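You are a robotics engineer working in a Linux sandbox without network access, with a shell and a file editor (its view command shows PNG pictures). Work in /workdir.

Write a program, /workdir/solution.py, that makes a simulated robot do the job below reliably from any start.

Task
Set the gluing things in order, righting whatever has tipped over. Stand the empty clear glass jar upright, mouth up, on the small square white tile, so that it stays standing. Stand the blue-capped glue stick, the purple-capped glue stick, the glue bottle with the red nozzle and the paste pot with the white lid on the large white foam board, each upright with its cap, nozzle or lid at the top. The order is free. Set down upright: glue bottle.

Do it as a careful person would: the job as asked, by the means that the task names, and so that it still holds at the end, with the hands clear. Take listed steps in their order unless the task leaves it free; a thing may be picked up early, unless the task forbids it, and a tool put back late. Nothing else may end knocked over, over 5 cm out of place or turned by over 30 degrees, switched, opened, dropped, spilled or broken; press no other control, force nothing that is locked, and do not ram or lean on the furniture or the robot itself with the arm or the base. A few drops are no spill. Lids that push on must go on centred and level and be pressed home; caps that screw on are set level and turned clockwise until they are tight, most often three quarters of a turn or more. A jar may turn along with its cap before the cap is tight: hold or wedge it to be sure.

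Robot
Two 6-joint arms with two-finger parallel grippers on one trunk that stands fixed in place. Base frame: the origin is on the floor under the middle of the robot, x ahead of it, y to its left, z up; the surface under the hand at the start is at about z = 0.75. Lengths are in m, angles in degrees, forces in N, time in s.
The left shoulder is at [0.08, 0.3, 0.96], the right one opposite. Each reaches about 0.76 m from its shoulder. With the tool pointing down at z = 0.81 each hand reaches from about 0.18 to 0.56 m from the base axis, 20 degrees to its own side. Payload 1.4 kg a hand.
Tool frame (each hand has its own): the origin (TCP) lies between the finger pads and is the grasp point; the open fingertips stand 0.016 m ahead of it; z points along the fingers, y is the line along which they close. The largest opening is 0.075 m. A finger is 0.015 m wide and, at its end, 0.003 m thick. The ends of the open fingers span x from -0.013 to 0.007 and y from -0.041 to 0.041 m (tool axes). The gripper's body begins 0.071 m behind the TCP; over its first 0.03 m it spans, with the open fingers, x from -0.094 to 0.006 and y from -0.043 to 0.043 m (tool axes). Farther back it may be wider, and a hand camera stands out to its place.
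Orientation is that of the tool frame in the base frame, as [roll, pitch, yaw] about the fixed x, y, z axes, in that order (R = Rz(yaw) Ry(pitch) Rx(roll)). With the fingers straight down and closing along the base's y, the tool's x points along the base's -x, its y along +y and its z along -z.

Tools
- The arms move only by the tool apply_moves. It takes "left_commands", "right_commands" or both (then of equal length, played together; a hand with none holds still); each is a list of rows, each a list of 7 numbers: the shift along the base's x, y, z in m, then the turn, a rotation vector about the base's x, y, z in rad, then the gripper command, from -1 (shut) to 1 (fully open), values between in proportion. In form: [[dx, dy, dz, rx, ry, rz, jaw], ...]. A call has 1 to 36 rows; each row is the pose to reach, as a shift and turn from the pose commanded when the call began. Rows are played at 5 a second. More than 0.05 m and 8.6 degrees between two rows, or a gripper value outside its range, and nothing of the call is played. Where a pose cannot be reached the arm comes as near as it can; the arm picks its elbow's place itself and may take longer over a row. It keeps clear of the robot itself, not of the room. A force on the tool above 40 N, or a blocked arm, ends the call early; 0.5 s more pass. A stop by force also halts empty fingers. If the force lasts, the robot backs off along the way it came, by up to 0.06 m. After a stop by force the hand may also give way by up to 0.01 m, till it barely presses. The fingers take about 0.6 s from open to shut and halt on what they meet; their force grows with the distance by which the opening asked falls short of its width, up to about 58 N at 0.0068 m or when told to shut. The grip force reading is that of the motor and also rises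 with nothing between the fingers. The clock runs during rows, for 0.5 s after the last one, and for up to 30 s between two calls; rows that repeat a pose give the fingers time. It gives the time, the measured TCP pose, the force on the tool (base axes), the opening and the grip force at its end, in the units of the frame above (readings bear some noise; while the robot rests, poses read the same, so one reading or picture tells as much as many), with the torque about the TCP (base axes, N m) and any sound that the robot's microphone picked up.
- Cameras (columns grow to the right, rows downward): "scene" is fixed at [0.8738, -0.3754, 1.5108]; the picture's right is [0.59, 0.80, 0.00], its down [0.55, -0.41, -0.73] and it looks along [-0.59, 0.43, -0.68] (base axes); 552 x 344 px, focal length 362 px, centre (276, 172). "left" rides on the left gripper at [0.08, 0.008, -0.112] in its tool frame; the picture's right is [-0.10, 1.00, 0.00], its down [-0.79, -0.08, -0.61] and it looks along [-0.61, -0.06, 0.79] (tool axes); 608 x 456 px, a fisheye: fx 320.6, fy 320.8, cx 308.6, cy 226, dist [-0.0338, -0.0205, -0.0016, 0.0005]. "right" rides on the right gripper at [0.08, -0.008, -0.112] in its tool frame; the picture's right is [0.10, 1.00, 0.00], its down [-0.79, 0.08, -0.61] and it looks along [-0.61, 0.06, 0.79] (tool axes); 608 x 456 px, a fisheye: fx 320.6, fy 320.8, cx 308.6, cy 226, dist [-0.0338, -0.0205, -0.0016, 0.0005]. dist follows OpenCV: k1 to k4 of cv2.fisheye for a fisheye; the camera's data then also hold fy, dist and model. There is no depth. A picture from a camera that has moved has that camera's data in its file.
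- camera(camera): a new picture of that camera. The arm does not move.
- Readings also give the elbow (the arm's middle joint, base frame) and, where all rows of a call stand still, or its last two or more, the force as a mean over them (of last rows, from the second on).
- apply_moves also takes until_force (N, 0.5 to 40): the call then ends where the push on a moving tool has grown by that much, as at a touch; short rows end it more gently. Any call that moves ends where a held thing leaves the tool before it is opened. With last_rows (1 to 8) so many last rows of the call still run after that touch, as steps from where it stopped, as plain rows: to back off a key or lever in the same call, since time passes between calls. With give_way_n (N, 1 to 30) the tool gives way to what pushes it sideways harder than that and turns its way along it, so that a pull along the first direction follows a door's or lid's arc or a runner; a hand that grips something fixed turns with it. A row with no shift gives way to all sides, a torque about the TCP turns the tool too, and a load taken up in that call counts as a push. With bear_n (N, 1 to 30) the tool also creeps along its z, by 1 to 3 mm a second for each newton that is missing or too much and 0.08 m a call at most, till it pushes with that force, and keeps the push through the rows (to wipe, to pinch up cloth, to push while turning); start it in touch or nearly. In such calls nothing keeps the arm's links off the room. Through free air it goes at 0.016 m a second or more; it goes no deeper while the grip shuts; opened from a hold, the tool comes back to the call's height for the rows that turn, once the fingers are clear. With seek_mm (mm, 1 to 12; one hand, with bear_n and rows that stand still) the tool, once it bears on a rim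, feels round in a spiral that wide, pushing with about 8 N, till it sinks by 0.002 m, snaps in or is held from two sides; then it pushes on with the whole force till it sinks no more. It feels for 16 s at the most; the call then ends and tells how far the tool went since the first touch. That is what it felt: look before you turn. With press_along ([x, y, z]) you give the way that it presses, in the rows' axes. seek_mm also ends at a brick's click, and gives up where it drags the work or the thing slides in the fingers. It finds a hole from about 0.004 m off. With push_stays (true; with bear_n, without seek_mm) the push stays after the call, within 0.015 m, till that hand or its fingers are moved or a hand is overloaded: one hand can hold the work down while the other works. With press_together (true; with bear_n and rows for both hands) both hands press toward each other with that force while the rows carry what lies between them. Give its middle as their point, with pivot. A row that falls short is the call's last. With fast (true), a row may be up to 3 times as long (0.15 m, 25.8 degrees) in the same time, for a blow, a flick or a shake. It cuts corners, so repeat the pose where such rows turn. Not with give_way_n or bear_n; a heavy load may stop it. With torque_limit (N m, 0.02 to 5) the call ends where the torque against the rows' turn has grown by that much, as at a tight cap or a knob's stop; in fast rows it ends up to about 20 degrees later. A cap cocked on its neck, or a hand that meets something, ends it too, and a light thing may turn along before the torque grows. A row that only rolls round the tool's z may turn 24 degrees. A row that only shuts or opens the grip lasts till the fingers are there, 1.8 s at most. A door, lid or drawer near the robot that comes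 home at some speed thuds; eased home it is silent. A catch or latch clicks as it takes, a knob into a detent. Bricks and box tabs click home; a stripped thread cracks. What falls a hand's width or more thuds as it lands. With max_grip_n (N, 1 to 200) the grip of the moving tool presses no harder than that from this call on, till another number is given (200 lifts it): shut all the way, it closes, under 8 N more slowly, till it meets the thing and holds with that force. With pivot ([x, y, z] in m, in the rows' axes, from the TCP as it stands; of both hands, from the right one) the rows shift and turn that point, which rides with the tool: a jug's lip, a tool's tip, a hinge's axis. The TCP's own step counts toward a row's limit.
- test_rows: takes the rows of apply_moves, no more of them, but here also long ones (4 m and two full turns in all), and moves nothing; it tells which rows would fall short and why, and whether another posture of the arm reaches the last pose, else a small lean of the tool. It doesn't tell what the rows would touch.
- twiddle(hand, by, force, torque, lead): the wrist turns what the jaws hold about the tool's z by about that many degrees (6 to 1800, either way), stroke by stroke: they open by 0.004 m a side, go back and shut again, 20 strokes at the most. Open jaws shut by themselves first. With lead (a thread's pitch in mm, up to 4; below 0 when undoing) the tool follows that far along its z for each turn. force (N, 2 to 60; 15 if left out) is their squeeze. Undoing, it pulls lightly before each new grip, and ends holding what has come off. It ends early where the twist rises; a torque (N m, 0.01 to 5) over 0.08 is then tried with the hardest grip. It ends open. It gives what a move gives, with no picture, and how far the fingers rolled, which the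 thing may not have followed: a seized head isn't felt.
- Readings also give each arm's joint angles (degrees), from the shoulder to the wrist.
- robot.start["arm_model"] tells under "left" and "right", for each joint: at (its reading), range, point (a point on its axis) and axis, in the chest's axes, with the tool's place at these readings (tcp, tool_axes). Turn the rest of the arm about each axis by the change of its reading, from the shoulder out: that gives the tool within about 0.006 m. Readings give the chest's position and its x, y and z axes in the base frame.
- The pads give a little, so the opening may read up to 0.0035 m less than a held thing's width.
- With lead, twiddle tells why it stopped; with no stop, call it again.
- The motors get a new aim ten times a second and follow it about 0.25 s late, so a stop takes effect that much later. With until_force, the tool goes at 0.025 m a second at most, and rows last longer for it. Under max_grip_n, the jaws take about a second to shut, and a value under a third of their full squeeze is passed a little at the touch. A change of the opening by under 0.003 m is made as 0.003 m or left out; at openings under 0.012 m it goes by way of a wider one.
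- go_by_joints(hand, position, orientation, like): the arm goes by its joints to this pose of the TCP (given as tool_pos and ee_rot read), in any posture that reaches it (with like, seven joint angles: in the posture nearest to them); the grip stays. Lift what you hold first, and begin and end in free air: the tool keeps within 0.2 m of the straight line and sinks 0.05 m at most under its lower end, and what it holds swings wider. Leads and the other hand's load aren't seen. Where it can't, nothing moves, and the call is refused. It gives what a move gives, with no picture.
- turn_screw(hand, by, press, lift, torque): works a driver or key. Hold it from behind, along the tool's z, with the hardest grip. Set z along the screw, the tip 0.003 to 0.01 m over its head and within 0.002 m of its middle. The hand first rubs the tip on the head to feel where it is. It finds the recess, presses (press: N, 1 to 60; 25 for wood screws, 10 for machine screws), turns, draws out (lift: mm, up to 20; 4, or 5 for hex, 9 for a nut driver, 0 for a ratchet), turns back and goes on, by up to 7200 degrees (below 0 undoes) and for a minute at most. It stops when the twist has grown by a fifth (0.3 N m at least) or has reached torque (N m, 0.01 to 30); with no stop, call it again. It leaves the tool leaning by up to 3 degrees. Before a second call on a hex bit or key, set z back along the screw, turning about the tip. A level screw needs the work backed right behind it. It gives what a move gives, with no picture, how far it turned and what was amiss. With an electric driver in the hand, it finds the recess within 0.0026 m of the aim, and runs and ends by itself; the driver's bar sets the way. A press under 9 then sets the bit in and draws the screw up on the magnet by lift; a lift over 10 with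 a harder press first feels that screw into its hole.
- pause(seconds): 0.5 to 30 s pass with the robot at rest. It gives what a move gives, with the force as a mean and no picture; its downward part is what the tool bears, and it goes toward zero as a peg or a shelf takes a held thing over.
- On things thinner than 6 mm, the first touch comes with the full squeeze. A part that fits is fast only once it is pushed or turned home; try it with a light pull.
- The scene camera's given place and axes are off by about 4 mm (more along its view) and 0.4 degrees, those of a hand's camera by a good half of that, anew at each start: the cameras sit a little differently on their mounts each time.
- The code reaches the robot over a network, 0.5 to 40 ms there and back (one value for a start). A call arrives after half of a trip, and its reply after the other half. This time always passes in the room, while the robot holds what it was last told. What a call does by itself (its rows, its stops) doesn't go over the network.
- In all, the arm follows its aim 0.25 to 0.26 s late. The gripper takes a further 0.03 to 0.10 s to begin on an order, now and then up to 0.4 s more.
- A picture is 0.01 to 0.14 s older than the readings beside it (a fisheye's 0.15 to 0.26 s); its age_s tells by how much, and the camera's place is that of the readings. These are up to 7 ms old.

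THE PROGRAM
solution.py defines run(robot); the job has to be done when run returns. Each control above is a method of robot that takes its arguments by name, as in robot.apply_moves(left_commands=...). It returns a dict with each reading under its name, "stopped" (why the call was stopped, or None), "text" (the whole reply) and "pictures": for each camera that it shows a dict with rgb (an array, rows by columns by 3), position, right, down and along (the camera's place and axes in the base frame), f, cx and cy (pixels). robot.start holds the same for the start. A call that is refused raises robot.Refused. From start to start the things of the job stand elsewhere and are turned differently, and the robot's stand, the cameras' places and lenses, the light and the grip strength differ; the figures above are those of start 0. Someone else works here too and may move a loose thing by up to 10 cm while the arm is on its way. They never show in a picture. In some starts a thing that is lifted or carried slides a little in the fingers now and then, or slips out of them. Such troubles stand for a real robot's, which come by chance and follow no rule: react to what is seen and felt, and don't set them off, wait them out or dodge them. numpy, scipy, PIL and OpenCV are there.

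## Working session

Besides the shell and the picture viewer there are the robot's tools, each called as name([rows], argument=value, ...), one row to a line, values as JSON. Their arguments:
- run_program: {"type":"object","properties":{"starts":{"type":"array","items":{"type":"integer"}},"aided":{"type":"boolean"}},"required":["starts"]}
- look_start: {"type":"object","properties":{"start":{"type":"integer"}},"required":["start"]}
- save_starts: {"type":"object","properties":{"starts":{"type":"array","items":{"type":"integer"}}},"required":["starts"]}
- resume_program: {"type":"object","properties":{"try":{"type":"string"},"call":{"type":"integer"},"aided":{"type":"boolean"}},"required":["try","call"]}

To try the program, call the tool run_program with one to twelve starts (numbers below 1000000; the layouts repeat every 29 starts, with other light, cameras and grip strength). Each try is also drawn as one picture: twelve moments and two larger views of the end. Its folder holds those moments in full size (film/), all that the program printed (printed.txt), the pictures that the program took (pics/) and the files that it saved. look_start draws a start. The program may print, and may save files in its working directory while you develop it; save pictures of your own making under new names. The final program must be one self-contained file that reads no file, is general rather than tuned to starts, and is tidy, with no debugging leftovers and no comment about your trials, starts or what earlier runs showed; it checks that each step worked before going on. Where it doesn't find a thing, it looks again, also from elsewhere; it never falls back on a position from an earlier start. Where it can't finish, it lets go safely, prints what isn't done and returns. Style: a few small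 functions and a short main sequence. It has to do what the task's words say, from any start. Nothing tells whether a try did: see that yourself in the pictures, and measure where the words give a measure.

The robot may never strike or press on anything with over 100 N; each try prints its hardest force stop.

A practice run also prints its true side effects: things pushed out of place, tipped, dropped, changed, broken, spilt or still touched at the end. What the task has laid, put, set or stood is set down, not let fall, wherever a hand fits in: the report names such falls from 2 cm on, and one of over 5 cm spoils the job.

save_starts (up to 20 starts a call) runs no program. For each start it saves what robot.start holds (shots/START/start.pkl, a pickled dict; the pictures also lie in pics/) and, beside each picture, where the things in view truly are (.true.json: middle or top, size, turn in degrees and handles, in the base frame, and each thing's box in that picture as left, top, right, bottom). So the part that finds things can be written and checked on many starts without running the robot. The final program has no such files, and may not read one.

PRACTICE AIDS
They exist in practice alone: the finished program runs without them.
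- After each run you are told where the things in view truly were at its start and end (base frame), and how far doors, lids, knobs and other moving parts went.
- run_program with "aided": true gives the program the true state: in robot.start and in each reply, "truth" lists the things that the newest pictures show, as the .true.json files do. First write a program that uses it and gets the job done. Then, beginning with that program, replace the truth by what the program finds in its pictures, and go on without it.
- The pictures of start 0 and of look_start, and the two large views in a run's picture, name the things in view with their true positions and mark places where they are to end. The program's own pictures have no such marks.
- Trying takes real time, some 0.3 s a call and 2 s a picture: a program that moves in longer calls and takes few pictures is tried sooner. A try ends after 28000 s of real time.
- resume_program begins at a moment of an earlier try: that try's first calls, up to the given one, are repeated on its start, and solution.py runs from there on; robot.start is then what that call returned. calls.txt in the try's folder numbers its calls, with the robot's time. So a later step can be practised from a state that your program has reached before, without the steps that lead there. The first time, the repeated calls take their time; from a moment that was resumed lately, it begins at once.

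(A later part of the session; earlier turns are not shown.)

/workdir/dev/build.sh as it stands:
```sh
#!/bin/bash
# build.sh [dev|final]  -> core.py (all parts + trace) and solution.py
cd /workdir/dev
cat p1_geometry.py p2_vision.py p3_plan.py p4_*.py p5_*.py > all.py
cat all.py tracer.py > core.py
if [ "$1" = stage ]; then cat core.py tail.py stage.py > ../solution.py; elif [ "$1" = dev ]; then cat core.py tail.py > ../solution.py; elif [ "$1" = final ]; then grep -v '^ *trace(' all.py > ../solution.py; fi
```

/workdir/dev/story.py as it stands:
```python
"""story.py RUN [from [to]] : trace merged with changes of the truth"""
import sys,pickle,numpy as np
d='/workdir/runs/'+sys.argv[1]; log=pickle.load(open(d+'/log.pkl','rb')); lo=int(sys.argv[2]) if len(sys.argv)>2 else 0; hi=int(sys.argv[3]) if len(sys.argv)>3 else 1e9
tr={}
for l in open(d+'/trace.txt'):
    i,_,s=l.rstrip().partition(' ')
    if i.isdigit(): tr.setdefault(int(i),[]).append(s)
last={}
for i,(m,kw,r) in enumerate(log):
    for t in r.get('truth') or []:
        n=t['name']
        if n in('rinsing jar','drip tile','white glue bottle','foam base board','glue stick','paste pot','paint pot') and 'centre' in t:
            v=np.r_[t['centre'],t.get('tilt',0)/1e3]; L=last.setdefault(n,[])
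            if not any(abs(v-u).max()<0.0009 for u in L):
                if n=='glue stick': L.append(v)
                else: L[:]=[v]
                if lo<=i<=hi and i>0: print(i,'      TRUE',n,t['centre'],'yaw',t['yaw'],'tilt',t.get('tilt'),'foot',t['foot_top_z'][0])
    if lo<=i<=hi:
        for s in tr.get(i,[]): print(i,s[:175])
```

```bash
cd /workdir/dev && python story.py 021_start44 205 400 | cut -c1-220 | head -70
```

```text
205       TRUE white glue bottle [0.381, -0.184, 0.843] yaw -36.0 tilt 2 foot 0.754
205 lower [  1.43   2.03 -42.23]
206       TRUE white glue bottle [0.378, -0.184, 0.842] yaw -36.0 tilt 0 foot 0.755
209 sight bottle (0.3800 -0.1876 0.7550 h60.0 t0.0 l0) (0.3789 -0.1849 0.7552 h60.0 t-0.0 l0) 0.7197
209 plan jar left 13.89 (0.5468 0.1629 0.7830 h0.6 t155.0 l0) (0.4926 -0.0097 0.7830 h-75.0 t155.0 l0)
213 search jar True 0 (0.4980 0.1627 0.7830 h0.6 t90.0 l-0) [1.15 0.31 0.15 0.23 0.   0.33 0.44 0.62 0.07]
215 sight jar (0.4968 0.1624 0.7830 h0.6 t90.0 l0) (0.5006 0.1621 0.7806 h0.9 t90.0 l-0) 0.8507
216 settle 1.595
217 settle 1.386
219 sight jar (0.5006 0.1621 0.7830 h0.9 t90.0 l-0) (0.5024 0.1633 0.7794 h0.4 t90.0 l-0) 0.7474
220 settle 1.3
222 sight jar (0.5024 0.1633 0.7830 h0.4 t90.0 l-0) (0.5006 0.1638 0.7808 h0.2 t90.0 l-0) 0.5151
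222 settle 2.264
223 settle 2.057
224 settle 5.208
225 settle 1.88
226 settle 1.021
227       TRUE rinsing jar [0.54, 0.163, 0.783] yaw -89.0 tilt 91 foot 0.749
227 grip jar 0.0658
230       TRUE rinsing jar [0.536, 0.165, 0.815] yaw -89.0 tilt 92 foot 0.781
230 settle 6.592
231       TRUE rinsing jar [0.54, 0.163, 0.825] yaw -89.0 tilt 91 foot 0.791
231 settle 0.3476
233 slide jar 0 0.8474 0.6474 0.0501
233 held jar (0.5003 0.1645 0.8232 h0.3 t89.9 l-0) 65.8
234       TRUE rinsing jar [0.515, 0.082, 0.832] yaw -125.0 tilt 90 foot 0.798
234 settle 4.422
235       TRUE rinsing jar [0.514, 0.08, 0.827] yaw -126.0 tilt 90 foot 0.794
235 settle 2.504
236       TRUE rinsing jar [0.515, 0.08, 0.826] yaw -125.0 tilt 90 foot 0.793
236 settle 1.002
238 slide jar 0 0.8483 0.6483 0.06101
238 held jar (0.4822 0.1048 0.8238 h-36.2 t89.9 l-0) 65.8
239       TRUE rinsing jar [0.489, 0.0, 0.824] yaw -164.0 tilt 91 foot 0.79
239 settle 1.076
240       TRUE rinsing jar [0.489, 0.0, 0.824] yaw -164.0 tilt 90 foot 0.79
241 slide jar 0 0.9631 0.7631 0.1118
241 held jar (0.4789 0.0392 0.8220 h-74.8 t89.8 l-1) 65.8
241 settle 1.076
242       TRUE rinsing jar [0.49, -0.002, 0.796] yaw -164.0 tilt 90 foot 0.763
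243       TRUE rinsing jar [0.488, -0.001, 0.791] yaw -164.0 tilt 91 foot 0.757
243 lower [ -1.33  -0.19 -33.86]
244       TRUE rinsing jar [0.49, -0.002, 0.79] yaw -164.0 tilt 90 foot 0.757
244 lower [  1.78   0.39 -34.56]
245       TRUE rinsing jar [0.487, 0.0, 0.783] yaw -164.0 tilt 91 foot 0.749
245 lower [ -2.02   0.63 -42.23]
246       TRUE rinsing jar [0.49, -0.002, 0.783] yaw -164.0 tilt 90 foot 0.75
246 lower [  1.68  -0.27 -42.04]
247       TRUE rinsing jar [0.491, -0.002, 0.783] yaw -164.0 tilt 91 foot 0.749
247 lower [  1.3   -1.37 -42.76]
248       TRUE rinsing jar [0.491, -0.002, 0.782] yaw -164.0 tilt 91 foot 0.749
251 sight jar (0.4796 0.0386 0.7830 h-75.0 t90.0 l0) (0.4819 0.0384 0.7821 h-75.3 t90.0 l-0) 0.7316
251 plan jar right 4.842 (0.4946 -0.0100 0.7830 h-75.3 t215.0 l0) (0.3233 0.1700 0.8060 h90.0 t125.0 l0)
255       TRUE rinsing jar [0.418, -0.013, 0.783] yaw -12.0 tilt 90 foot 0.739
257 search jar True 5 (0.4126 -0.0539 0.7830 h82.9 t90.0 l0) [ 0.4   0.5   0.27  0.27 -0.05  0.53  0.36  0.05  0.18]
259 sight jar (0.4819 0.0384 0.7830 h-75.3 t90.0 l0) (0.4814 0.0378 0.7837 h-74.9 t90.0 l0) -0.07037
260 TROUBLE the jar is not seen in its place
282 search jar True 5 (0.4256 0.0291 0.7830 h257.9 t90.0 l-0) [0.18 0.28 0.18 0.09 0.13 0.8  0.67 0.31 0.68]
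282 mouth 3.569
282 plan jar left 11.46 (0.4151 -0.0198 0.7830 h-102.1 t150.0 l0) (0.4071 -0.0071 0.7830 h-45.0 t150.0 l0)
286 search jar True 0 (0.4267 0.0265 0.7830 h258.2 t90.0 l-0) [1.17 0.19 0.33 0.09 0.14 0.79 0.15 0.12 0.21]
288 sight jar (0.4256 0.0291 0.7830 h-102.1 t90.0 l0) (0.4266 0.0257 0.7821 h-102.0 t90.0 l0) 0.7564
289 settle 1.355
291 sight jar (0.4266 0.0257 0.7830 h-102.0 t90.0 l0) (0.4271 0.0270 0.7824 h-101.3 t90.0 l-0) 0.8609
292 settle 1.485
294 sight jar (0.4271 0.0270 0.7830 h-101.3 t90.0 l-0) (0.4270 0.0263 0.7822 h-101.6 t90.0 l-0) 0.5889
294 settle 1.653
295 settle 0.8286
296       TRUE rinsing jar [0.418, -0.013, 0.782] yaw -12.0 tilt 91 foot 0.738
296 grip jar 0.0658
```

```bash
cd /workdir/dev && ./build.sh final && diff ../solution.py old/final_020.py && echo same; sed -n 1,420p ../solution.py
```

```text
same
"""Stand the glass jar on the tile and the four glue things on the foam board.

A pose is (x, y, z, heading, tilt, lean): the frame is turned by tilt about y, by lean about x,
then by heading about z. A thing's origin is the middle of its foot, so tilt 0 is upright.
A hand that points straight down has tilt pi.
"""
from collections import Counter, namedtuple
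from contextlib import suppress

import cv2
import numpy as np
from scipy import ndimage
from scipy.spatial.transform import Rotation

TABLE = 0.75
UP = np.array([0.0, 0.0, 1.0])
DEG = np.pi / 180
RNG = np.random.default_rng(0)


class Trouble(Exception):
    """A step did not work as planned."""


# ---------------------------------------------------------------- things

# A part is a frustum about the thing's z. `rims` tells which of its ends show as edges.
Part = namedtuple("Part", "low high foot head colour rims flat power", defaults=((1, 1), 1, 2))
SHAPES = {
    "board": [Part(0.005, 0.005, 0.12, 0.12, "white", flat=0.17 / 0.24, power=60)],
    "tile": [Part(0.006, 0.006, 0.035, 0.035, "white", power=60)],
    "bottle": [Part(0.134, 0.148, 0.014, 0.014, "red"),
               Part(0.150, 0.175, 0.006, 0.003, "red", (0, 1)),
               Part(0.098, 0.134, 0.033, 0.014, "solid", (0, 0), 0.72, 2.4),
               Part(0.002, 0.098, 0.033, 0.033, "solid", (1, 0), 0.64, 3)],
    "blue stick": [Part(0.054, 0.083, 0.010, 0.010, "blue"),
                   Part(0.0, 0.054, 0.010, 0.010, "solid", (1, 0))],
    "purple stick": [Part(0.054, 0.083, 0.010, 0.010, "purple"),
                     Part(0.0, 0.054, 0.010, 0.010, "solid", (1, 0))],
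    "paint pot": [Part(0.041, 0.053, 0.024, 0.024, "green"),
                  Part(0.001, 0.037, 0.026, 0.026, "solid", (1, 0))],
    "paste pot": [Part(0.053, 0.053, 0.024, 0.024, "lid"),
                  Part(0.041, 0.053, 0.024, 0.024, "solid", (0, 1)),
                  Part(0.001, 0.037, 0.026, 0.026, "solid", (1, 0))],
    "jar": [Part(0.001, 0.073, 0.033, 0.033, "glass", (1, 0)),
            Part(0.075, 0.088, 0.030, 0.030, "glass", (0, 1))],
}
SUPPORTS = ("board", "tile")
STRIPES = {"blue stick": 0.014, "purple stick": 0.014, "paste pot": 0.038}      # dark rings, by height

# Where a thing goes, and how it may be gripped when upright and when lying. A grip tells the
# distance from the foot, how far the axis lies beyond the TCP, and the width between the fingers.
Grip = namedtuple("Grip", "height depth width leeway", defaults=[0.005])
Job = namedtuple("Job", "support spot upright lying")
JOBS = {
    "blue stick": Job("board", (0.035, -0.075), [Grip(0.043, 0, 0.020)], [Grip(0.045, 0.012, 0.020)]),
    "purple stick": Job("board", (0.035, -0.005), [Grip(0.043, 0, 0.020)], [Grip(0.045, 0.012, 0.020)]),
    "paste pot": Job("board", (-0.035, -0.01), [Grip(0.028, 0, 0.050)], [Grip(0.028, 0, 0.050)]),
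    "bottle": Job("board", (0.0, 0.07), [Grip(0.150, 0, 0.029)], [Grip(0.075, 0.006, 0.054, 0.016)]),
    "jar": Job("tile", (0, 0), [Grip(0.055, 0, 0.065)],
               [Grip(0.05, 0, 0.065), Grip(0.04, 0.008, 0.065), Grip(0.02, 0.005, 0.065)]),
}


def unit(v):
    return v / (np.linalg.norm(v, axis=-1, keepdims=True) + 1e-12)


def dot(a, b):
    return (a * b).sum(-1)


def wrap(angle):
    return (angle + np.pi) % (2 * np.pi) - np.pi


def grid(*values):
    """All combinations of the values, one a row."""
    return np.stack(np.meshgrid(*values, indexing="ij"), -1).reshape(-1, len(values)).astype(float)


def poses_at(places, headings=0.0, tilts=0.0, leans=0.0):
    """The poses at each of the places with each combination of the angles."""
    places, angles = np.atleast_2d(places), grid(headings, tilts, leans)
    return np.c_[np.repeat(places, len(angles), 0), np.tile(angles, (len(places), 1))]


def frame(pose):
    """The axes of poses, as matrix columns."""
    angles = np.moveaxis(pose[..., 3:], -1, 0)
    (ch, ct, cl), (sh, st, sl) = np.cos(angles), np.sin(angles)
    rows = [ch * ct - sh * sl * st, -sh * cl, ch * st + sh * sl * ct,
            sh * ct + ch * sl * st, ch * cl, sh * st - ch * sl * ct, -cl * st, sl, cl * ct]
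    return np.stack(rows, -1).reshape(pose.shape[:-1] + (3, 3))


def to_world(pose, points):
    return pose[..., None, :3] + points @ frame(pose).swapaxes(-1, -2)


def shifted(pose, along=0.0, up=0.0):
    """Poses moved along their own z and upward."""
    moved = np.array(pose)
    moved[..., :3] += along * frame(pose)[..., 2] + up * UP
    return moved


def middle(pose):
    """About the middle of a thing."""
    return shifted(pose, 0.044)[:3]


def carried(pose, old, new):
    """Where a pose goes that rides on a frame of the same heading and lean as this moves from old to new."""
    place = new[:3] + frame(new) @ frame(old).T @ (pose[:3] - old[:3])
    return np.r_[place, pose[3:] + new[3:] - old[3:]]


def stride(steps):
    """The length of changes of pose, a radian counting as 0.35 m."""
    return np.linalg.norm(steps * [1, 1, 1, 0.35, 0.35, 0.35], axis=-1)


def progress(way):
    """How far along a row of poses each of them lies."""
    return np.r_[0, np.cumsum(stride(np.diff(way, axis=0)))]


def is_upright(pose):
    return np.cos(pose[..., 4]) > 0.9


def is_lying(pose):
    return abs(np.cos(pose[..., 4])) < 0.5


def length_of(name):
    return max(part.high for part in SHAPES[name])


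def lying_height(name):
    return max(part.foot * part.flat for part in SHAPES[name])


def distance_to(name, pose, points):
    """Signed distance from points to a thing, each part taken as round."""
    local = (points - pose[:3]) @ frame(pose)
    radial, z, nearest = np.hypot(local[..., 0], local[..., 1]), local[..., 2], np.inf
    for part in SHAPES[name]:
        out = radial - np.interp(z, [part.low, part.high], [part.foot, part.head])
        over = np.maximum(part.low - z, z - part.high)
        gap = np.hypot(out.clip(0), over.clip(0)) + np.maximum(out, over).clip(None, 0)
        nearest = np.minimum(nearest, gap)
    return nearest


def ring(part, end, angles):
    """Points on a part's foot (end 0) or head (end 1)."""
    c, s = np.cos(angles), np.sin(angles)
    radius = (part.foot, part.head)[end] * (abs(c) ** part.power + abs(s) ** part.power) ** (-1 / part.power)
    return np.stack([radius * c * part.flat, radius * s, 0 * c + (part.low, part.high)[end]], -1)


def rims(part):
    angles = np.linspace(0, 2 * np.pi, 96 if part.power > 9 else 16, endpoint=False)
    return np.vstack([ring(part, end, angles) for end in (0, 1)])


def skin(name):
    """A few points on a thing's surface, in its own frame."""
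    return np.vstack([rims(part) for part in SHAPES[name]])


# ---------------------------------------------------------------- arms

UPPER_ARM, FOREARM = 0.264, 0.2522
FRICTION = np.array([0.2, 0.5, 0.35, 0.25, 0.38, 0.28]) * DEG       # how far each joint trails its command
OFFSET_SPREAD = np.array([0.5, 0.6, 0.5, 0.5, 0.4, 3, 2, 3]) * DEG      # how far off each pivot may read
CAMERA = np.array([0.08, 0.0, -0.112])
FINGERTIPS = np.array([[0.0057, -0.0395, 0.016], [0.0057, 0.0395, 0.016]])
# The open hand as balls (x, y, z, radius) in the tool frame.
FINGER = np.array([[2, 39.5, 12, 5], [-8, 39.5, 12, 5], [0, 42, -3, 7], [-16, 42, -3, 7],
                   [-2, 46, -20, 9], [-26, 46, -20, 9], [-4, 50, -40, 12], [-26, 50, -40, 12],
                   [-48, 50, -44, 12], [-4, 50, -60, 12], [-32, 50, -60, 12], [-60, 50, -58, 12],
                   [-86, 50, -58, 12]]) / 1000
PALM = np.vstack([grid([-12, -44, -76], [-25, 0, 25], [-72], [17]),
                  grid([-44], [0], [-100, -133, -166], [35]),
                  grid([5, 30, 55], [0], [-115], [12]), [[88, 0, -120, 24]]]) / 1000
HAND = np.vstack([PALM, FINGER, FINGER * [1, -1, 1, 1]])


def linkage(sign, tcp, axes, offsets=np.zeros(8)):
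    """The six joints' places and axes at tool poses, and the angle left to the nearest limit."""
    tool_x, tool_z = axes[..., 0], axes[..., 2]
    wrist = tcp - 0.0436 * tool_x - 0.1665 * tool_z
    base = np.array([0.06, 0.3 * sign, 0.96]) + 0 * wrist
    out = unit((wrist - base) * [1, 1, 0])
    across = np.cross(UP, out)
    link = unit(tool_z - dot(tool_z, across)[..., None] * across)
    hinge = np.cross(link, across)
    shoulder, knuckle = base + 0.02 * out, wrist - 0.074 * link
    span = knuckle - shoulder
    cosine = (dot(span, span) - UPPER_ARM ** 2 - FOREARM ** 2) / (2 * UPPER_ARM * FOREARM)
    bend = np.arccos(cosine.clip(-1, 1))
    lean = (np.arctan2(dot(span, out), span[..., 2])
            - np.arctan2(FOREARM * np.sin(bend), UPPER_ARM + FOREARM * np.cos(bend)))
    elbow = shoulder + UPPER_ARM * (np.sin(lean)[..., None] * out + np.cos(lean)[..., None] * UP)
    nod = wrap(np.arctan2(dot(link, out), link[..., 2]) - lean - bend - 13.8 * DEG)
    swing = np.arcsin(dot(tool_z, across).clip(-1, 1))
    roll = np.arctan2(dot(hinge, axes[..., 1]), dot(hinge, -tool_x))
    slack = np.min([bend - 15 * DEG, 155 * DEG - bend, lean + 60 * DEG, 88 * DEG - abs(nod - offsets[5]),
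                    75 * DEG - abs(swing - offsets[6]), 118 * DEG - abs(roll - offsets[7]), out[..., 0] + 0.1], axis=0)
    places = np.stack([base, shoulder, elbow, knuckle, wrist, wrist], -2)
    return places, np.stack([UP + 0 * out, across, across, across, hinge, tool_z], -2), slack


def pivots(sign, tcp, axes):
    """The places and axes about which an arm may be off: its mount's x and y, then its joints."""
    places, joint_axes, _ = linkage(sign, tcp, axes)
    return places[[0, 0, *range(6)]], np.r_[np.eye(3)[:2], joint_axes]


def pivot_slopes(sign, tcp, axes, point):
    """How a point on the tool shifts, and the tool turns, with each pivot (a column each)."""
    places, pivot_axes = pivots(sign, tcp, axes)
    return np.c_[np.cross(pivot_axes, point - places), pivot_axes].T


def change(old, new):
    """The shift and the turn from one (place, axes) to another."""
    return np.r_[new[0] - old[0], Rotation.from_matrix(new[1] @ old[1].T).as_rotvec()]


def changed(tool, step):
    return tool[0] + step[:3], Rotation.from_rotvec(step[3:]).as_matrix() @ tool[1]


def arm_balls(sign, poses):
    """Centres and radii of balls that cover hand, wrist and forearm."""
    places, axes, _ = linkage(sign, poses[..., :3], frame(poses))
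    elbow, knuckle, wrist = places[..., 2, :], places[..., 3, :], places[..., 4, :]
    links = [wrist + 0.045 * axes[..., 4, :]] + [knuckle + u * (elbow - knuckle) for u in (0, 0.2, 0.4, 0.6)]
    centres = np.concatenate([to_world(poses, HAND[:, :3]), np.stack(links, -2)], -2)
    return centres, np.r_[HAND[:, 3], [0.048] * len(links)]


class Arm:
    """One arm, moved in true poses.

    `offsets` holds what its pivots are off by, `lead` how far each joint's command is ahead of it.
    The TCP's place in the home pose is the datum at which the readings hold.
    """

    def __init__(self, robot, side):
        self.robot, self.side, self.sign = robot, side, 1 if side == "left" else -1
        self.note(robot.start)
        self.home, self.lead, self.jaw = self.tool, np.zeros(6), 1.0
        self.adjust(np.zeros(8))
        self.camera = (robot.start["pictures"][side]["position"] - self.tool[0]) @ self.tool[1]

    def note(self, reply):
        axes = Rotation.from_euler("xyz", reply[self.side + "_ee_rot"], degrees=True).as_matrix()
        self.tool = np.array(reply[self.side + "_tool_pos"]), axes
        self.opening = reply[self.side + "_opening"]

    def adjust(self, offsets):
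        self.offsets, self.datum = offsets, 0
        self.datum = self.corrected(*self.home)[0] - self.home[0]

    def corrected(self, tcp, axes):
        """The tool's true place and axes for read ones."""
        places, pivot_axes = pivots(self.sign, tcp, axes)
        turns = Rotation.from_rotvec(self.offsets[:, None] * pivot_axes).as_matrix()
        for place, turn in zip(places[::-1], turns[::-1]):
            tcp, axes = place + turn @ (tcp - place), turn @ axes
        return tcp - self.datum, axes

    def as_read(self, pose):
        """What the readings will say when the hand is truly at a pose."""
        tool = wanted = pose[:3], frame(pose)
        for _ in range(3):
            tool = changed(tool, change(self.corrected(*tool), wanted))
        return tool

    @property
    def pose(self):
        tcp, axes = self.corrected(*self.tool)
        heading, lean, tilt = Rotation.from_matrix(axes).as_euler("ZXY")
        return np.r_[tcp, heading, tilt % (2 * np.pi), lean]

    def play(self, steps, **options):
        rows = [[*map(float, step), self.jaw] for step in steps]
        try:
            reply = self.robot.apply_moves(**{self.side + "_commands": rows}, **options)
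        except self.robot.Refused as refusal:
            raise Trouble(refusal) from refusal
        self.note(reply)
        return reply["stopped"]

    def pass_through(self, poses, eagerness=3.0, **options):
        """One call with a row for each pose, each joint led by what friction holds it back."""
        tool, steps = self.tool, []
        commanded = changed(tool, pivot_slopes(self.sign, *tool, tool[0])[:, 2:] @ self.lead)
        for pose in poses:
            last, tool = tool, self.as_read(pose)
            slopes = pivot_slopes(self.sign, *tool, tool[0])[:, 2:]
            turns = np.linalg.solve(slopes, change(last, tool))
            self.lead = (self.lead + eagerness * turns).clip(-FRICTION, FRICTION)
            steps.append(change(commanded, changed(tool, slopes @ self.lead)))
        stopped = self.play(steps, **options)
        self.lead = (self.lead + np.linalg.solve(slopes, change(self.tool, tool))).clip(-FRICTION, FRICTION)
        if stopped or stride(change(self.tool, tool)) > 0.06:
            raise Trouble(stopped or "the arm did not follow")

    def follow(self, way, speed, **options):
        """Go along a row of poses, easing in and out."""
        covered = progress(way)
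        count = int(7.5 * covered[-1] / speed) + 2
        eased = covered[-1] * (1 - np.cos(np.linspace(0, np.pi, count + 1)[1:])) / 2
        poses = np.column_stack([np.interp(eased, covered, values) for values in way.T])
        for some in np.array_split(poses, (count + 35) // 36):
            self.pass_through(some, **options)

    def move(self, goal, speed=0.05, **options):
        self.follow(np.array([self.pose, goal]), speed, **options)

    def settle(self, goal, tolerance=0.0015):
        """Take out what is left between the hand and a pose."""
        for _ in range(5):
            shift, turn = change(self.tool, self.as_read(goal)).reshape(2, 3) @ self.tool[1]
            miss = np.linalg.norm([shift * [0.7, 1, 0.5], turn * 0.06])
            if not tolerance < miss < (0.04 if self.holding else 0.02):
                break
            self.pass_through([goal] * 3, eagerness=0.7)
        if miss > 0.01:
            raise Trouble("the hand fell short of its pose")

    def set_jaw(self, value, **options):
        self.jaw = value
        self.play(np.zeros((5, 6)), **options)

    @property
    def holding(self):
        return self.jaw < 0 and self.opening > 0.008


# ---------------------------------------------------------------- pictures

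COLOURS = ("solid", "glass", "print", "white", "lid", "red", "purple", "blue", "green", "detail")
HUES = {"red": -1, "purple": 60, "blue": 133, "green": -142}
FIXED = 1e-5
PLACE_SPREAD = [0.1, 0.1, FIXED, 0.3, FIXED, FIXED]     # a thing at rest is free only in x, y and heading
EDGE = 1.5          # pixels on either side of an edge at which colours are compared


def ramp(value, low, high):
    return ((value - low) / (high - low)).clip(0, 1)


def shade_on_sheets(foreign, tones):
    """How much darker pixels are than the large, evenly coloured patch that they lie in; NaN outside such patches."""
    slopes = np.hypot(*np.gradient(cv2.GaussianBlur(tones[..., :2], (0, 0), 1.5), axis=(0, 1))).sum(2)
    patches = ndimage.label(foreign & (slopes < 0.03) & (tones[..., 2] > -0.7))[0]
    shade = np.full(foreign.shape, np.nan)
    for patch in np.flatnonzero(np.bincount(patches.ravel())[1:] > 1500) + 1:
        light = tones[patches == patch, 2]
        shade[patches == patch] = np.percentile(light, 65) - light
    return shade


def colour_maps(rgb, table_pixels):
    """For each of COLOURS, how much each pixel looks like it. The table's wood sets the balance."""
    logs = np.log(cv2.GaussianBlur(rgb.astype(np.float32), (0, 0), 0.8) + 4)
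    tones = np.dstack([logs[..., 0] - logs[..., 1], logs[..., 2] - logs[..., 1], logs[..., 1]])
    wood = tones[table_pixels]
    warmth = wood[:, 0] - wood[:, 1]
    wood = wood[(warmth > 0.2) & (warmth < 0.6) & (wood[:, 2] > 4.2)]
    tones -= np.median(wood, 0)
    red, blue, light = np.moveaxis(tones, -1, 0)
    pale, green = (blue - red) / 0.45, -(red + 0.8 * blue)
    chroma = np.hypot(red + 0.21, blue - 0.24)
    hue = np.arctan2(blue - 0.24, red + 0.21)
    not_wood = np.maximum(ramp(pale, 0.1, 0.9), ramp(abs(green), 0.12, 0.4))
    maps = {"white": ramp(pale.clip(0, 1) + 1.5 * light.clip(-0.3, 0.5), 0, 1.6) * ramp(chroma, 0.6, 0.35),
            "solid": not_wood * (0.7 + 0.6 * ramp(light, 0.45, -0.25)),
            "glass": green.clip(-0.03, 0.1) / 0.07 - light.clip(-0.5, 0.4),
            "detail": np.tanh((logs - cv2.GaussianBlur(logs, (0, 0), 3)).mean(2) / 0.03)}
    maps["lid"] = maps["white"] * (1 + 0.25 * maps["detail"])
    maps["print"] = maps["solid"] * cv2.GaussianBlur(abs(maps["detail"]), (0, 0), 2)
    foreign = (abs(green - 0.04) > 0.16) | (abs(pale - 0.3) > 1.1) | (light < -1.1)
    foreign = cv2.dilate(cv2.medianBlur(foreign.astype(np.uint8), 3), np.ones((5, 5))) > 0
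    maps["glass"][foreign] = 6 * shade_on_sheets(foreign, tones)[foreign].clip(-0.07, 0.25)
    for name, angle in HUES.items():
        tinted = ramp(abs(wrap(hue - angle * DEG)), 38 * DEG, 20 * DEG) * ramp(chroma, 0.15, 0.65)
        maps[name] = cv2.dilate(tinted, cv2.getStructuringElement(cv2.MORPH_CROSS, (3, 3)))
    return np.stack([maps[name] for name in COLOURS]).astype(np.float32)


class View:
    """A picture, from an arm's camera or (arm None) from the scene camera."""

    def __init__(self, picture, arm, arms):
        self.arm, self.dist = arm, picture.get("dist")
        self.focal = np.array([picture["f"], picture.get("fy", picture["f"])])
        self.centre = np.array([picture["cx"], picture["cy"]])
        axes = Rotation.from_matrix(np.array([picture[k] for k in ("right", "down", "along")]).T)
        self.given = self.eye, self.axes = np.array(picture["position"]), axes.as_matrix()
        self.tool = arm.tool if arm else None
        self.brightness = cv2.GaussianBlur(picture["rgb"].max(2), (0, 0), 0.7)
        self.robot = self.robot_mask(picture["rgb"].shape[:2], arms)
        spots = self.project(grid(np.arange(0.25, 0.8, 0.01), np.arange(-0.6, 0.6, 0.01), [TABLE]))
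        spots = spots[((spots > 0) & (spots < self.robot.shape[::-1])).all(1)].astype(int)
        self.maps = colour_maps(picture["rgb"], (spots[:, 1], spots[:, 0]))
        self.place(np.zeros(6))

    def robot_mask(self, size, arms):
        """The pixels that show the robot itself or lie outside a fisheye's circle."""
        mask = np.zeros(size, np.uint8)
        if self.arm:
            mask[np.hypot(*(np.indices(size)[::-1] - self.centre[:, None, None])) > 308] = 1
```

```bash
cd /workdir/dev && sed -n 420,880p ../solution.py
```

```text
            mask[np.hypot(*(np.indices(size)[::-1] - self.centre[:, None, None])) > 308] = 1
            edge = np.array([[7, 0, 17], [7, 4, 17], [-13, 0, 17], [7, 25, -45], [7, 25, -71], [7, 0, -71],
                             [-35, 0, -20], [-97, 0, -47]]) / 1000 + [0, self.arm.opening / 2, 0]
            palm = grid([-0.097, 0.007], [-0.05, 0, 0.05], [-0.052, -0.1])
            for piece in (edge, edge * [1, -1, 1], palm):
                corners = self.project(self.tool[0] + piece @ self.tool[1].T).astype(np.int32)
                cv2.fillConvexPoly(mask, cv2.convexHull(corners), 1)
            return cv2.dilate(mask, np.ones((11, 11)))
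        for arm in arms:
            centres, radii = arm_balls(arm.sign, arm.pose)
            sizes = (radii + 0.01) * self.focal[0] / np.linalg.norm(centres - self.eye, axis=1)
            for (u, v), size in zip(self.project(centres).astype(int).tolist(), sizes):
                cv2.circle(mask, (u, v), int(size), 1, -1)
        return mask

    def place(self, error):
        """Put the camera where it truly was, given the arm's errors and its own shift and turn."""
        self.error, (eye, axes) = error, self.given
        if self.arm:
            tcp, tool_axes = self.arm.corrected(*self.tool)
            eye, axes = tcp + tool_axes @ self.arm.camera, tool_axes @ self.tool[1].T @ axes
            self.slopes = pivot_slopes(self.arm.sign, *self.tool, eye + self.arm.datum)
            self.slopes[:3] -= pivot_slopes(self.arm.sign, *self.arm.home, self.arm.home[0])[:3]
        self.eye, self.axes = changed((eye, axes), error)

    def project(self, points):
        local = (points - self.eye) @ self.axes
        if self.dist is None:
            return local[..., :2] / local[..., 2:].clip(0.01) * self.focal + self.centre
        off_axis = np.hypot(local[..., 0], local[..., 1]) + 1e-9
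        angle = np.arctan2(off_axis, local[..., 2]).clip(0, 1.4)
        bent = angle * np.polyval([*self.dist[::-1], 1], angle ** 2)
        return local[..., :2] * (bent / off_axis)[..., None] * self.focal + self.centre

    def covering(self, things, but=None):
        """This view, from now on without the pixels that show the robot, the supports' edges or these things.

        Where the thing left out stands before another, its own colours still count.
        """
        masks = np.zeros((2,) + self.robot.shape, np.uint8)
        for name in sorted(things, key=lambda name: (name in SUPPORTS, -np.linalg.norm(middle(things[name]) - self.eye))):
            for part in SHAPES[name] if name != "jar" else ():
                hull = cv2.convexHull(self.project(to_world(things[name], rims(part))).round().astype(np.int32))
                for mask in masks if name != but else masks[:name not in SUPPORTS]:
                    cv2.polylines(mask, [hull], True, int(name != but), 16 if name == but else 6)
                    if name not in SUPPORTS:
                        cv2.fillConvexPoly(mask, hull, int(name != but))
        self.blind = np.where(masks | self.robot, np.float32("nan"), np.float32(0))
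        return self

    def sample(self, colour, points):
        """A colour map's values at points in space; NaN where the picture doesn't show them."""
        pixels = self.project(points)
        values = self.maps[COLOURS.index(colour)] + self.blind[int(colour in ("solid", "glass", "print"))]
        return ndimage.map_coordinates(values, [pixels[..., 1], pixels[..., 0]], order=1, cval=np.nan)

    def shows(self, colour, points):
        return np.isfinite(self.sample("solid" if colour == "glass" else colour, points))


def outline(part, poses, eye, count=48):
    """A part's outline seen from the eye: points, outward directions, and the length each stands for.

    Hidden points, and those of a flat top that is turned from the light, have length 0.
    The inner half of a glass's mouth has a negative one.
    """
    count *= 2 if part.power > 9 else 1
    angles = (np.arange(count) + 0.5) * 2 * np.pi / count
    foot, head = ring(part, 0, angles), ring(part, 1, angles)
    along = (ring(part, 0, angles + 1e-3) - foot) * 2e3 * np.pi / count
    axes = frame(poses)
    eye = np.einsum("nji,nj->ni", axes, eye - poses[:, :3])[:, None]
    facing = dot(eye - foot, np.cross(along, head - foot + 1e-6 * UP)) > 0
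    points, tangents, lengths = [], [], []
    skip = 2 if part.foot > 0.02 else 4
    for end, rim in enumerate((foot, head)):
        if part.rims[end]:
            shown = 1.0 * (facing != ((eye[..., 2] > part.high) if end else (eye[..., 2] < part.low)))
            if end and part.colour == "glass":
                shown = 2 * shown - 1
            if part.low == part.high:
                shown *= (eye[..., 2] > part.high) & is_upright(poses)[:, None]
            points.append(rim[::skip] + 0 * eye)
            tangents.append(along[::skip] * skip + 0 * eye)
            lengths.append(shown[:, ::skip])
    turning = np.diff(facing.astype(int), prepend=facing[:, -1:])
    steps = int(np.ceil((part.high - part.low) * count / 0.3))
    for k in (turning.argmax(1), turning.argmin(1)) if steps else ():
        side = (head - foot)[k][:, None]
        points.append(foot[k][:, None] + (np.arange(steps)[:, None] + 0.5) / steps * side)
        tangents.append(np.repeat(side / steps, steps, 1))
        lengths.append(np.repeat(turning.any(1, keepdims=True), steps, 1))
    points, tangents, lengths = (np.concatenate(v, 1) for v in (points, tangents, lengths))
    outward = np.cross(tangents, unit(points - eye))
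    lengths = lengths * np.linalg.norm(outward, axis=-1)
    outward = unit(outward) * np.sign(dot(outward, points - (part.low + part.high) / 2 * UP))[..., None]
    return to_world(poses, points), outward @ axes.swapaxes(1, 2), lengths


def find_edges(view, name, pose, reach):
    """Search `reach` pixels across a thing's outline for its edges.

    Each row tells that a point of the thing (3 numbers) should lie in a plane through the
    camera (its normal in the camera's axes, 3 numbers), with what weight, and its part's number.
    """
    offsets = np.arange(-reach - EDGE, reach + EDGE + 0.1, 0.5)
    span, rows = int(4 * EDGE), []
    for number, part in enumerate(SHAPES[name]):
        points, outward, lengths = (v[0] for v in outline(part, pose[None], view.eye))
        pixel = np.linalg.norm(points - view.eye, axis=1, keepdims=True) / view.focal[0]
        across = view.sample(part.colour, points[:, None] + (outward * pixel)[:, None] * offsets[:, None])
        contrast = np.nan_to_num(across[:, :-span] - across[:, span:]) * np.sign(lengths)[:, None]
        at = offsets[:-span] + EDGE
        best = (contrast * (1 - 0.3 * (at / reach) ** 2)).argmax(1)
        strength = contrast[np.arange(len(best)), best]
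        peak = (contrast - 0.6 * strength[:, None]).clip(0) * (abs(at - at[best, None]) <= 2)
        miss = (peak @ at / (peak.sum(1) + 1e-9))[:, None]
        weights = ramp(strength, 0.05, 0.4) * np.sqrt((abs(lengths) / pixel[:, 0] / 4).clip(0, 1))
        weights *= np.isfinite(across[:, len(offsets) // 2]) * (0.5 if part.colour == "solid" else 1)
        normals = (outward - unit(points - view.eye) * miss / view.focal[0]) @ view.axes
        rows.append(np.c_[(points - pose[:3]) @ frame(pose), normals, weights, 0 * weights + number][weights > 0])
    return np.vstack(rows)


def edge_equations(view, edges, pose, reach, swell=np.zeros(4)):
    """Weighted rows: how each edge's miss changes with the camera's shift and turn (6 numbers), the
    thing's pose (6) and its parts' swell (4), and the miss itself in pixels. Stray edges count little."""
    points = to_world(pose, edges[:, :3])
    rays = points - view.eye
    push = edges[:, 3:6] @ view.axes.T * view.focal[0] / np.linalg.norm(rays, axis=1, keepdims=True)
    part = edges[:, 7:] == np.arange(4)
    miss, lever = dot(push, rays) + part @ swell, np.cross(points - pose[:3], push)
    hinges = np.c_[UP, frame(pose)[:, 1], [np.cos(pose[3]), np.sin(pose[3]), 0]]
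    rows = np.c_[-push, np.cross(push, rays), push, lever @ hinges, part, miss]
    return rows * (edges[:, 6] / np.hypot(1, miss / max(reach / 5, 0.8)))[:, None]


def newton_step(slopes, misses, strayed, spread):
    """The change that best cuts the misses and keeps the unknowns within their spread."""
    return -np.linalg.solve(slopes.T @ slopes + np.diag(spread ** -2.0), slopes.T @ misses + strayed / spread ** 2)


def camera_shift(views):
    """How far a hand's camera sits off its given place, from where its views show the open fingertips."""
    view, brightness = views[0], np.percentile([view.brightness for view in views], 75, axis=0)
    tcp, axes = view.arm.corrected(*view.tool)
    expected, tips = view.project(tcp + FINGERTIPS @ axes.T), []
    for left, top in expected.round().astype(int) - 16:
        window = brightness[top:top + 33, left:left + 33]
        dark = window <= np.percentile(window, [5, 70]).mean()
        dark[-1] = True
        pieces = cv2.connectedComponents(dark.astype(np.uint8))[1]
        rows, columns = np.nonzero(pieces == pieces[-1, 0])
        tips.append([left + columns[rows <= rows.min() + 3].mean(), top + rows.min()])
    slopes = [(view.project(tcp + (FINGERTIPS - step) @ axes.T) - expected).ravel() for step in np.eye(3) / 1000]
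    return newton_step(1000 * np.transpose(slopes), (expected - tips).ravel(), np.zeros(3), np.full(3, 0.003))


def calibrate(views, arms, things, reaches, doubt=1.0):
    """Fit the arms' offsets (to `doubt` times their spread), each view's own small error and the things' poses."""
    own = [[0.001] * 3 + [0.2 * DEG] * 3 if view.arm else [0.005] * 3 + [0.4 * DEG] * 3 for view in views]
    spread = np.concatenate([doubt * OFFSET_SPREAD] * 2 + own + [PLACE_SPREAD] * len(things))
    first_thing = 16 + 6 * len(views)
    x = np.concatenate([arm.offsets for arm in arms] + [view.error for view in views] + list(things.values()))
    expected = np.r_[x[:16] * (doubt < 1), np.zeros(6 * len(views)), x[first_thing:]]
    for view in views:
        view.place(view.error)
    for reach in reaches:
        found = [(i, k, name, find_edges(view.covering(things, but=name), name, things[name], reach))
                 for i, view in enumerate(views) for k, name in enumerate(things)]
        for _ in range(4):
            slopes, misses = [], []
            for i, k, name, edges in found:
                rows = 0.5 * edge_equations(views[i], edges, things[name], reach)
                slope = np.zeros((len(rows), len(x)))
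                slope[:, 16 + 6 * i:][:, :6] = rows[:, :6]
                slope[:, first_thing + 6 * k:][:, :6] = rows[:, 6:12]
                if views[i].arm:
                    slope[:, 8 * arms.index(views[i].arm):][:, :8] = rows[:, :6] @ views[i].slopes
                slopes.append(slope)
                misses.append(rows[:, -1])
            x = x + newton_step(np.vstack(slopes), np.concatenate(misses), x - expected, spread)
            for arm, offsets in zip(arms, x[:16].reshape(2, 8)):
                arm.adjust(offsets)
            for view, error in zip(views, x[16:first_thing].reshape(-1, 6)):
                view.place(error)
            things.update(zip(things, x[first_thing:].reshape(-1, 6)))

# ---------------------------------------------------------------- planning

CELL = 0.01
CORNER = np.array([-0.1, -0.9])
CELLS = CORNER + CELL * grid(np.arange(120), np.arange(180)).reshape(120, 180, 2)
HOVER = 0.075       # how far the hand stands back from a thing before and after holding it
LIFT = 0.04         # how high a thing is carried
BLOCKED = 1000      # costs from here on mean that a pose can't be had


class World:
    """What is known of the table: the things' poses, and how high it is elsewhere."""

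    def __init__(self):
        self.things = {}
        self.bare = np.zeros(CELLS.shape[:2], bool)
        self.relief = np.full(CELLS.shape[:2], 0.93)

    def height(self, points):
        cell = np.round((points[..., :2] - CORNER) / CELL).astype(int).clip(0, np.array(self.relief.shape) - 1)
        return self.relief[cell[..., 0], cell[..., 1]]

    def depth_on(self, support, points):
        """How far inside a support's edge points lie."""
        part, pose = SHAPES[support][0], self.things[support]
        local = (points[..., :2] - pose[:2]) @ frame(pose)[:2, :2]
        return (part.foot * np.array([part.flat, 1]) - abs(local)).min(-1)

    def floor(self, points):
        """The height of the table or support under points."""
        level = np.full(points.shape[:-1], TABLE)
        for support in SUPPORTS:
            if support in self.things:
                level[self.depth_on(support, points) > 0] = TABLE + SHAPES[support][0].high
        return level

    def at_rest(self, name, pose):
        """About where a thing comes to rest that is let go at a pose: on an end or on its side, whichever is nearer."""
        rest = np.r_[pose[:4], np.round(pose[4] / (np.pi / 2)) * np.pi / 2, 0]
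        return shifted(rest, up=self.floor(pose[:3]) - to_world(rest, skin(name))[:, 2].min())

    def distances(self, points, ignore):
        """Signed distances from points to the nearest thing."""
        nearest = np.ones(points.shape[:-1])
        for name, pose in self.things.items():
            if name not in (ignore, *SUPPORTS):
                nearest = np.minimum(nearest, distance_to(name, pose, points))
        return nearest

    def gaps(self, points, radii, ignore=None):
        """Free space from balls to the ground, the robot's trunk and the things."""
        x, y, z = np.moveaxis(points, -1, 0)
        beam, pole = np.hypot((x - 0.16).clip(0), (z - 0.865).clip(0)), np.hypot(x + 0.065, y) - 0.05
        return np.min([z - self.height(points) + 0.005, beam, pole, self.distances(points, ignore)], axis=0) - radii


def awkwardness(gap, slack=1.0):
    """The cost of a pose with this much free space and this far from the joints' limits."""
    lack = (0.005 - gap).clip(0) / 0.02 + np.maximum(5 * DEG - slack, 0) / (20 * DEG)
    cost = 6 * np.exp(-gap.clip(0) / 0.01) + 2 * np.exp(-np.maximum(slack, 0) / (12 * DEG))
    return cost + BLOCKED * ((lack > 0) + lack)


def pose_cost(world, arm, poses, ignore=None):
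    """Awkwardness of hand poses."""
    slack = linkage(arm.sign, poses[..., :3], frame(poses), arm.offsets)[2]
    gap = np.zeros_like(slack)
    gap[slack > 0] = world.gaps(*arm_balls(arm.sign, poses[slack > 0]), ignore).min(-1)
    return awkwardness(gap, slack)


def route(world, arm, goal, load=None):
    """Poses along a short, roomy curve to a goal. The hand's load, if any, stays low and over free ground."""
    held = load and (to_world(world.things[load], skin(load)) - arm.pose[:3]) @ frame(arm.pose)

    def costs(poses):
        cost = 1 + pose_cost(world, arm, poses, load)
        if load:
            points = to_world(poses, held)
            cost += awkwardness(world.gaps(points, 0, load).min(-1))
            cost += 100 * abs(points[..., 2].min(-1) - TABLE - LIFT) + 5 * (world.height(points) > TABLE + 0.01).any(-1)
        return cost

    u = np.linspace(0, 1, 40)[:, None]
    bezier = np.array([1, 3, 3, 1]) * u ** np.arange(4) * (1 - u) ** np.arange(3, -1, -1)
    spread = np.array([0.1, 0.1, 0.03, 0.4, 0.05, 0.05] if load else [0.1, 0.1, 0.12, 0.5, 0.4, 0.1])
    best = np.linspace(arm.pose, goal, 4)
    allowed = max(BLOCKED, 1.05 * costs(best[[0, 3]]).max())
    for attempt in range(25):
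        knots = np.repeat(best[None], 40, 0)
        noise = RNG.normal(size=(39, 2, 6)) + RNG.normal(size=(39, 1, 6))
        knots[1:, 1:3] += RNG.random((39, 1, 1)) ** 2 * spread * noise
        knots[1:, 1:3, 2] = np.maximum(knots[1:, 1:3, 2], best[[0, 3], 2].min())
        ways = bezier @ knots
        cost = costs(ways[:, 1:])
        choice = (cost * (stride(np.diff(ways, axis=1)) + 0.001)).sum(-1).argmin()
        best = knots[choice]
        if attempt >= 4 and cost[choice].max() < allowed:
            return ways[choice]
        if attempt == 10:
            spread[2] = 0.12
    raise Trouble("found no clear way")


def travel(world, arm, goal):
    """Take an empty hand to a pose, if need be by way of one from which it can turn freely."""
    try:
        arm.follow(route(world, arm, goal), 0.15)
    except Trouble:
        for pose in np.array([0.4, 0.25 * arm.sign, 1.0, 0, 155 * DEG, 0]), goal:
            arm.follow(route(world, arm, pose), 0.15)


TILTS = np.arange(0, 360, 5) * DEG      # the hand's tilt against that of the thing it holds
HEADINGS = np.arange(-165, 166, 15) * DEG


def alike(name, pose):
    """The poses, alike to the eye, in which a hand of the same heading and lean can hold a thing."""
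    if not is_lying(pose) and name != "bottle":
        return poses_at(pose[:3], HEADINGS, pose[4])
    leans = 0.0 if name == "bottle" else np.arange(-40, 41, 5) * DEG
    return np.vstack([poses_at(pose[:3], wrap(pose[3] + half * np.pi), pose[4] * (-1) ** half, leans)
                      for half in (0, 1)])


def hand_for(poses, tilt, grip):
    """The hand's poses for holding a thing at poses."""
    hand = shifted(poses, grip.height)
    hand[..., 4] = (hand[..., 4] + tilt) % (2 * np.pi)
    return shifted(hand, -grip.depth)


def hold_costs(world, arms, name, poses, grip):
    """Cost of taking or leaving a thing at each of the poses, by arm and tilt: [pose, arm, tilt]."""
    hands = hand_for(np.repeat(poses[:, None], len(TILTS), 1), TILTS, grip)
    pitch = np.pi - hands[..., 4]
    fits = (pitch > -45 * DEG) & (pitch < 75 * DEG) & (abs(hands[..., 3]) < 170 * DEG)
    palm = to_world(hand_for(np.zeros((len(TILTS), 6)), TILTS, grip), PALM[:, :3])
    fits &= (distance_to(name, np.zeros(6), palm) - PALM[:, 3]).min(-1) > 0.004
    costs = np.full((len(poses), len(arms), len(TILTS)), np.inf)
    for i, arm in enumerate(arms):
        stages = np.stack([shifted(hands[fits], *step) for step in [(0, LIFT), *grid(np.linspace(0, -HOVER, 4), 0)]])
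        cost = pose_cost(world, arm, stages, name)
        cost = cost.max(0) + 0.5 * cost.mean(0)
        costs[:, i][fits] = cost + 0.8 * (pitch[fits] - 20 * DEG) ** 2
    return costs


def roominess_cost(world, name, poses):
    """Cost of the room that a thing itself has at poses."""
    points = to_world(poses, skin(name))
    points[..., 2] = points[..., 2].clip(TABLE + 0.02)
    gap = world.gaps(points, 0, name).min(-1)
    return awkwardness(gap - 0.004)


def goal_poses(world, name):
    """Upright poses on a thing's support, and their costs: least near its own spot, with room and a free way in."""
    job = JOBS[name]
    support, part = world.things[job.support].copy(), SHAPES[job.support][0]
    support[3] = wrap(2 * support[3]) / 2
    spots = np.zeros((1, 2))
    if job.support == "board":
        spots = np.vstack([job.spot, grid([-0.04, 0, 0.04], np.linspace(-0.075, 0.075, 5))])
    places = to_world(support, np.c_[spots, np.full(len(spots), part.high)])
    ways_in = LIFT * UP + np.linspace(places, places + 0.12 * unit(world.things[name][:3] - places), 8)
    barred = world.distances(ways_in, name).min(0) < SHAPES[name][-1].foot
    poses, costs = poses_at(places, HEADINGS), 15 * np.linalg.norm(spots - job.spot, axis=1) + 2 * barred
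    return poses, np.repeat(costs, len(HEADINGS)) + roominess_cost(world, name, poses)


def resting_poses(world, name):
    """Poses on the bare table, clear of everything, in which a thing can wait for a new grip."""
    pose = world.things[name]
    places = grid(np.arange(0.25, 0.6, 0.03), np.arange(-0.6, 0.6, 0.03), TABLE, HEADINGS[::2], 0, 0)
    if not is_upright(pose):
        places[:, 2] += lying_height(name)
        places = shifted(np.vstack([places + [0, 0, 0, 0, turn, 0] for turn in (np.pi / 2, -np.pi / 2)]), -0.04)
    away = np.linalg.norm(places[:, :2] - pose[:2], axis=1)
    points = to_world(places, skin(name) * [1.8, 1.8, 1])
    bare = (world.height(points) < TABLE + 0.001).all(-1) & (away < 0.4)
    places, away = places[bare], away[bare]
    surroundings = world.height(shifted(places, 0.044)[:, None, :3] + grid(*[np.linspace(-0.1, 0.1, 7)] * 2, 0))
    return places, 4 * away + 10 * (surroundings > TABLE + 0.01).mean(-1) + roominess_cost(world, name, places)


Plan = namedtuple("Plan", "cost name arm grip tilt source target final")


def plan_move(world, arms, name, away_from=None):
    """The best way to take a thing to its goal or, where one grip can't do that, part of the way.

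    With `away_from`, the thing is only set aside, to make room at that other thing.
    """
    source = alike(name, world.things[name])
    grips = JOBS[name].lying if is_lying(source[0]) else JOBS[name].upright
    goals, goal_cost = goal_poses(world, name)
    leave = hold_costs(world, arms, name, goals, grips[0]) + goal_cost[:, None, None]

    def best(grip, targets, costs, final):
        take = hold_costs(world, arms, name, source, grip)
        total = take.min(0) + costs + 3 * grips.index(grip)
        target, arm, tilt = np.unravel_index(total.argmin(), total.shape)
        start = (take[:, arm, tilt] + 0.3 * abs(source[:, 3] - targets[target, 3])).argmin()
        pose = np.r_[source[start, :4], targets[target, 4] + wrap(source[start, 4] - targets[target, 4]), source[start, 5]]
        return Plan(total.min(), name, arms[arm], grip, TILTS[tilt], pose, targets[target], final)

    plans = [best(grips[0], goals, leave + (np.inf if away_from else 0), True)]
    if plans[0].cost > 12:
        rests, rest_cost = resting_poses(world, name)
        if away_from:
            rest_cost += BLOCKED * (np.linalg.norm(rests[:, :3] - middle(world.things[away_from]), axis=1) < 0.2)
        at_rest = hold_costs(world, arms, name, rests, grips[0])
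        rest_cost += 4 + (at_rest + leave.min(0)).min((1, 2))
        fair = rest_cost < BLOCKED
        rests, rest_cost = rests[fair], rest_cost[fair]
        for grip in grips:
            if len(rests) and plans[-1].cost > 12:
                costs = at_rest[fair] if grip is grips[0] else hold_costs(world, arms, name, rests, grip)
                plans.append(best(grip, rests, costs + rest_cost[:, None, None], False))
    return min(plans, key=lambda plan: plan.cost)


def moves(world, arms, names):
    """Plans for these things in turn, each followed by plans that set aside the finished things close to it."""
    for name in names:
        yield plan_move(world, arms, name)
        apart = {other: distance_to(other, world.things[other], middle(world.things[name]))
                 for other in JOBS if other in world.things and other not in names}
        for other in sorted(apart, key=apart.get):
            if apart[other] < 0.11:
                yield plan_move(world, arms, other, away_from=name)


def next_move(world, arms, names):
    """The first of the moves for these things that a hand can make, or else the least cramped one."""
    cramped = []
    for plan in moves(world, arms, names):
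        if plan.cost < BLOCKED:
            return plan
        cramped.append(plan)
    return min(cramped, key=lambda plan: plan.cost)


def lookouts(world, arm, point, count):
    """Up to `count` unlike hand poses from which the camera sees a point clear of the fingers."""
    choices = grid([0.25, 0.3, 0.36, 0.44, 0.52], HEADINGS, np.pi - np.arange(-20, 41, 10) * DEG)
    poses = np.c_[np.tile(point, (len(choices), 1)), choices[:, 1:], np.zeros(len(choices))]
    sight = choices[:, :1] * [-np.sin(20 * DEG), 0, np.cos(20 * DEG)] + CAMERA
    poses[:, :3] = to_world(poses, -sight[:, None])[:, 0]
    cost, chosen = pose_cost(world, arm, shifted(poses, up=-0.015)) + 5 * choices[:, 0], []
    cost += pose_cost(world, arm, poses) + 0.5 * abs(poses[:, 4] - np.pi)
    while len(chosen) < count and cost.min() < BLOCKED:
        chosen.append(poses[cost.argmin()])
        apart = np.linalg.norm((poses - chosen[-1]) * [6, 6, 6, 1, 1.5, 0], axis=1)
        cost = cost + 4 * np.exp(-apart ** 2)
    return chosen



# ---------------------------------------------------------------- finding things

def stripe(views, name, poses):
    """For each pose, how much darker than its borders the views show the near side of a thing's stripe."""
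    around = ring(SHAPES[name][-1], 0, np.linspace(0, 2 * np.pi, 12, endpoint=False)) * [1, 1, 0]
    rings = np.stack([to_world(poses, around + (STRIPES[name] + z) * UP) for z in (-0.008, 0, 0.008)])
    outward, total, shown = unit(around) @ frame(poses).swapaxes(1, 2), 0, 0.5
    for view in views:
        below, on, above = view.sample("detail", rings)
        contrast = (below + above) / 4 - on / 2
        weights = dot(unit(view.eye - rings[1]), outward).clip(0) ** 2 * np.isfinite(contrast)
        total, shown = total + dot(np.nan_to_num(contrast), weights), shown + weights.sum(-1)
```

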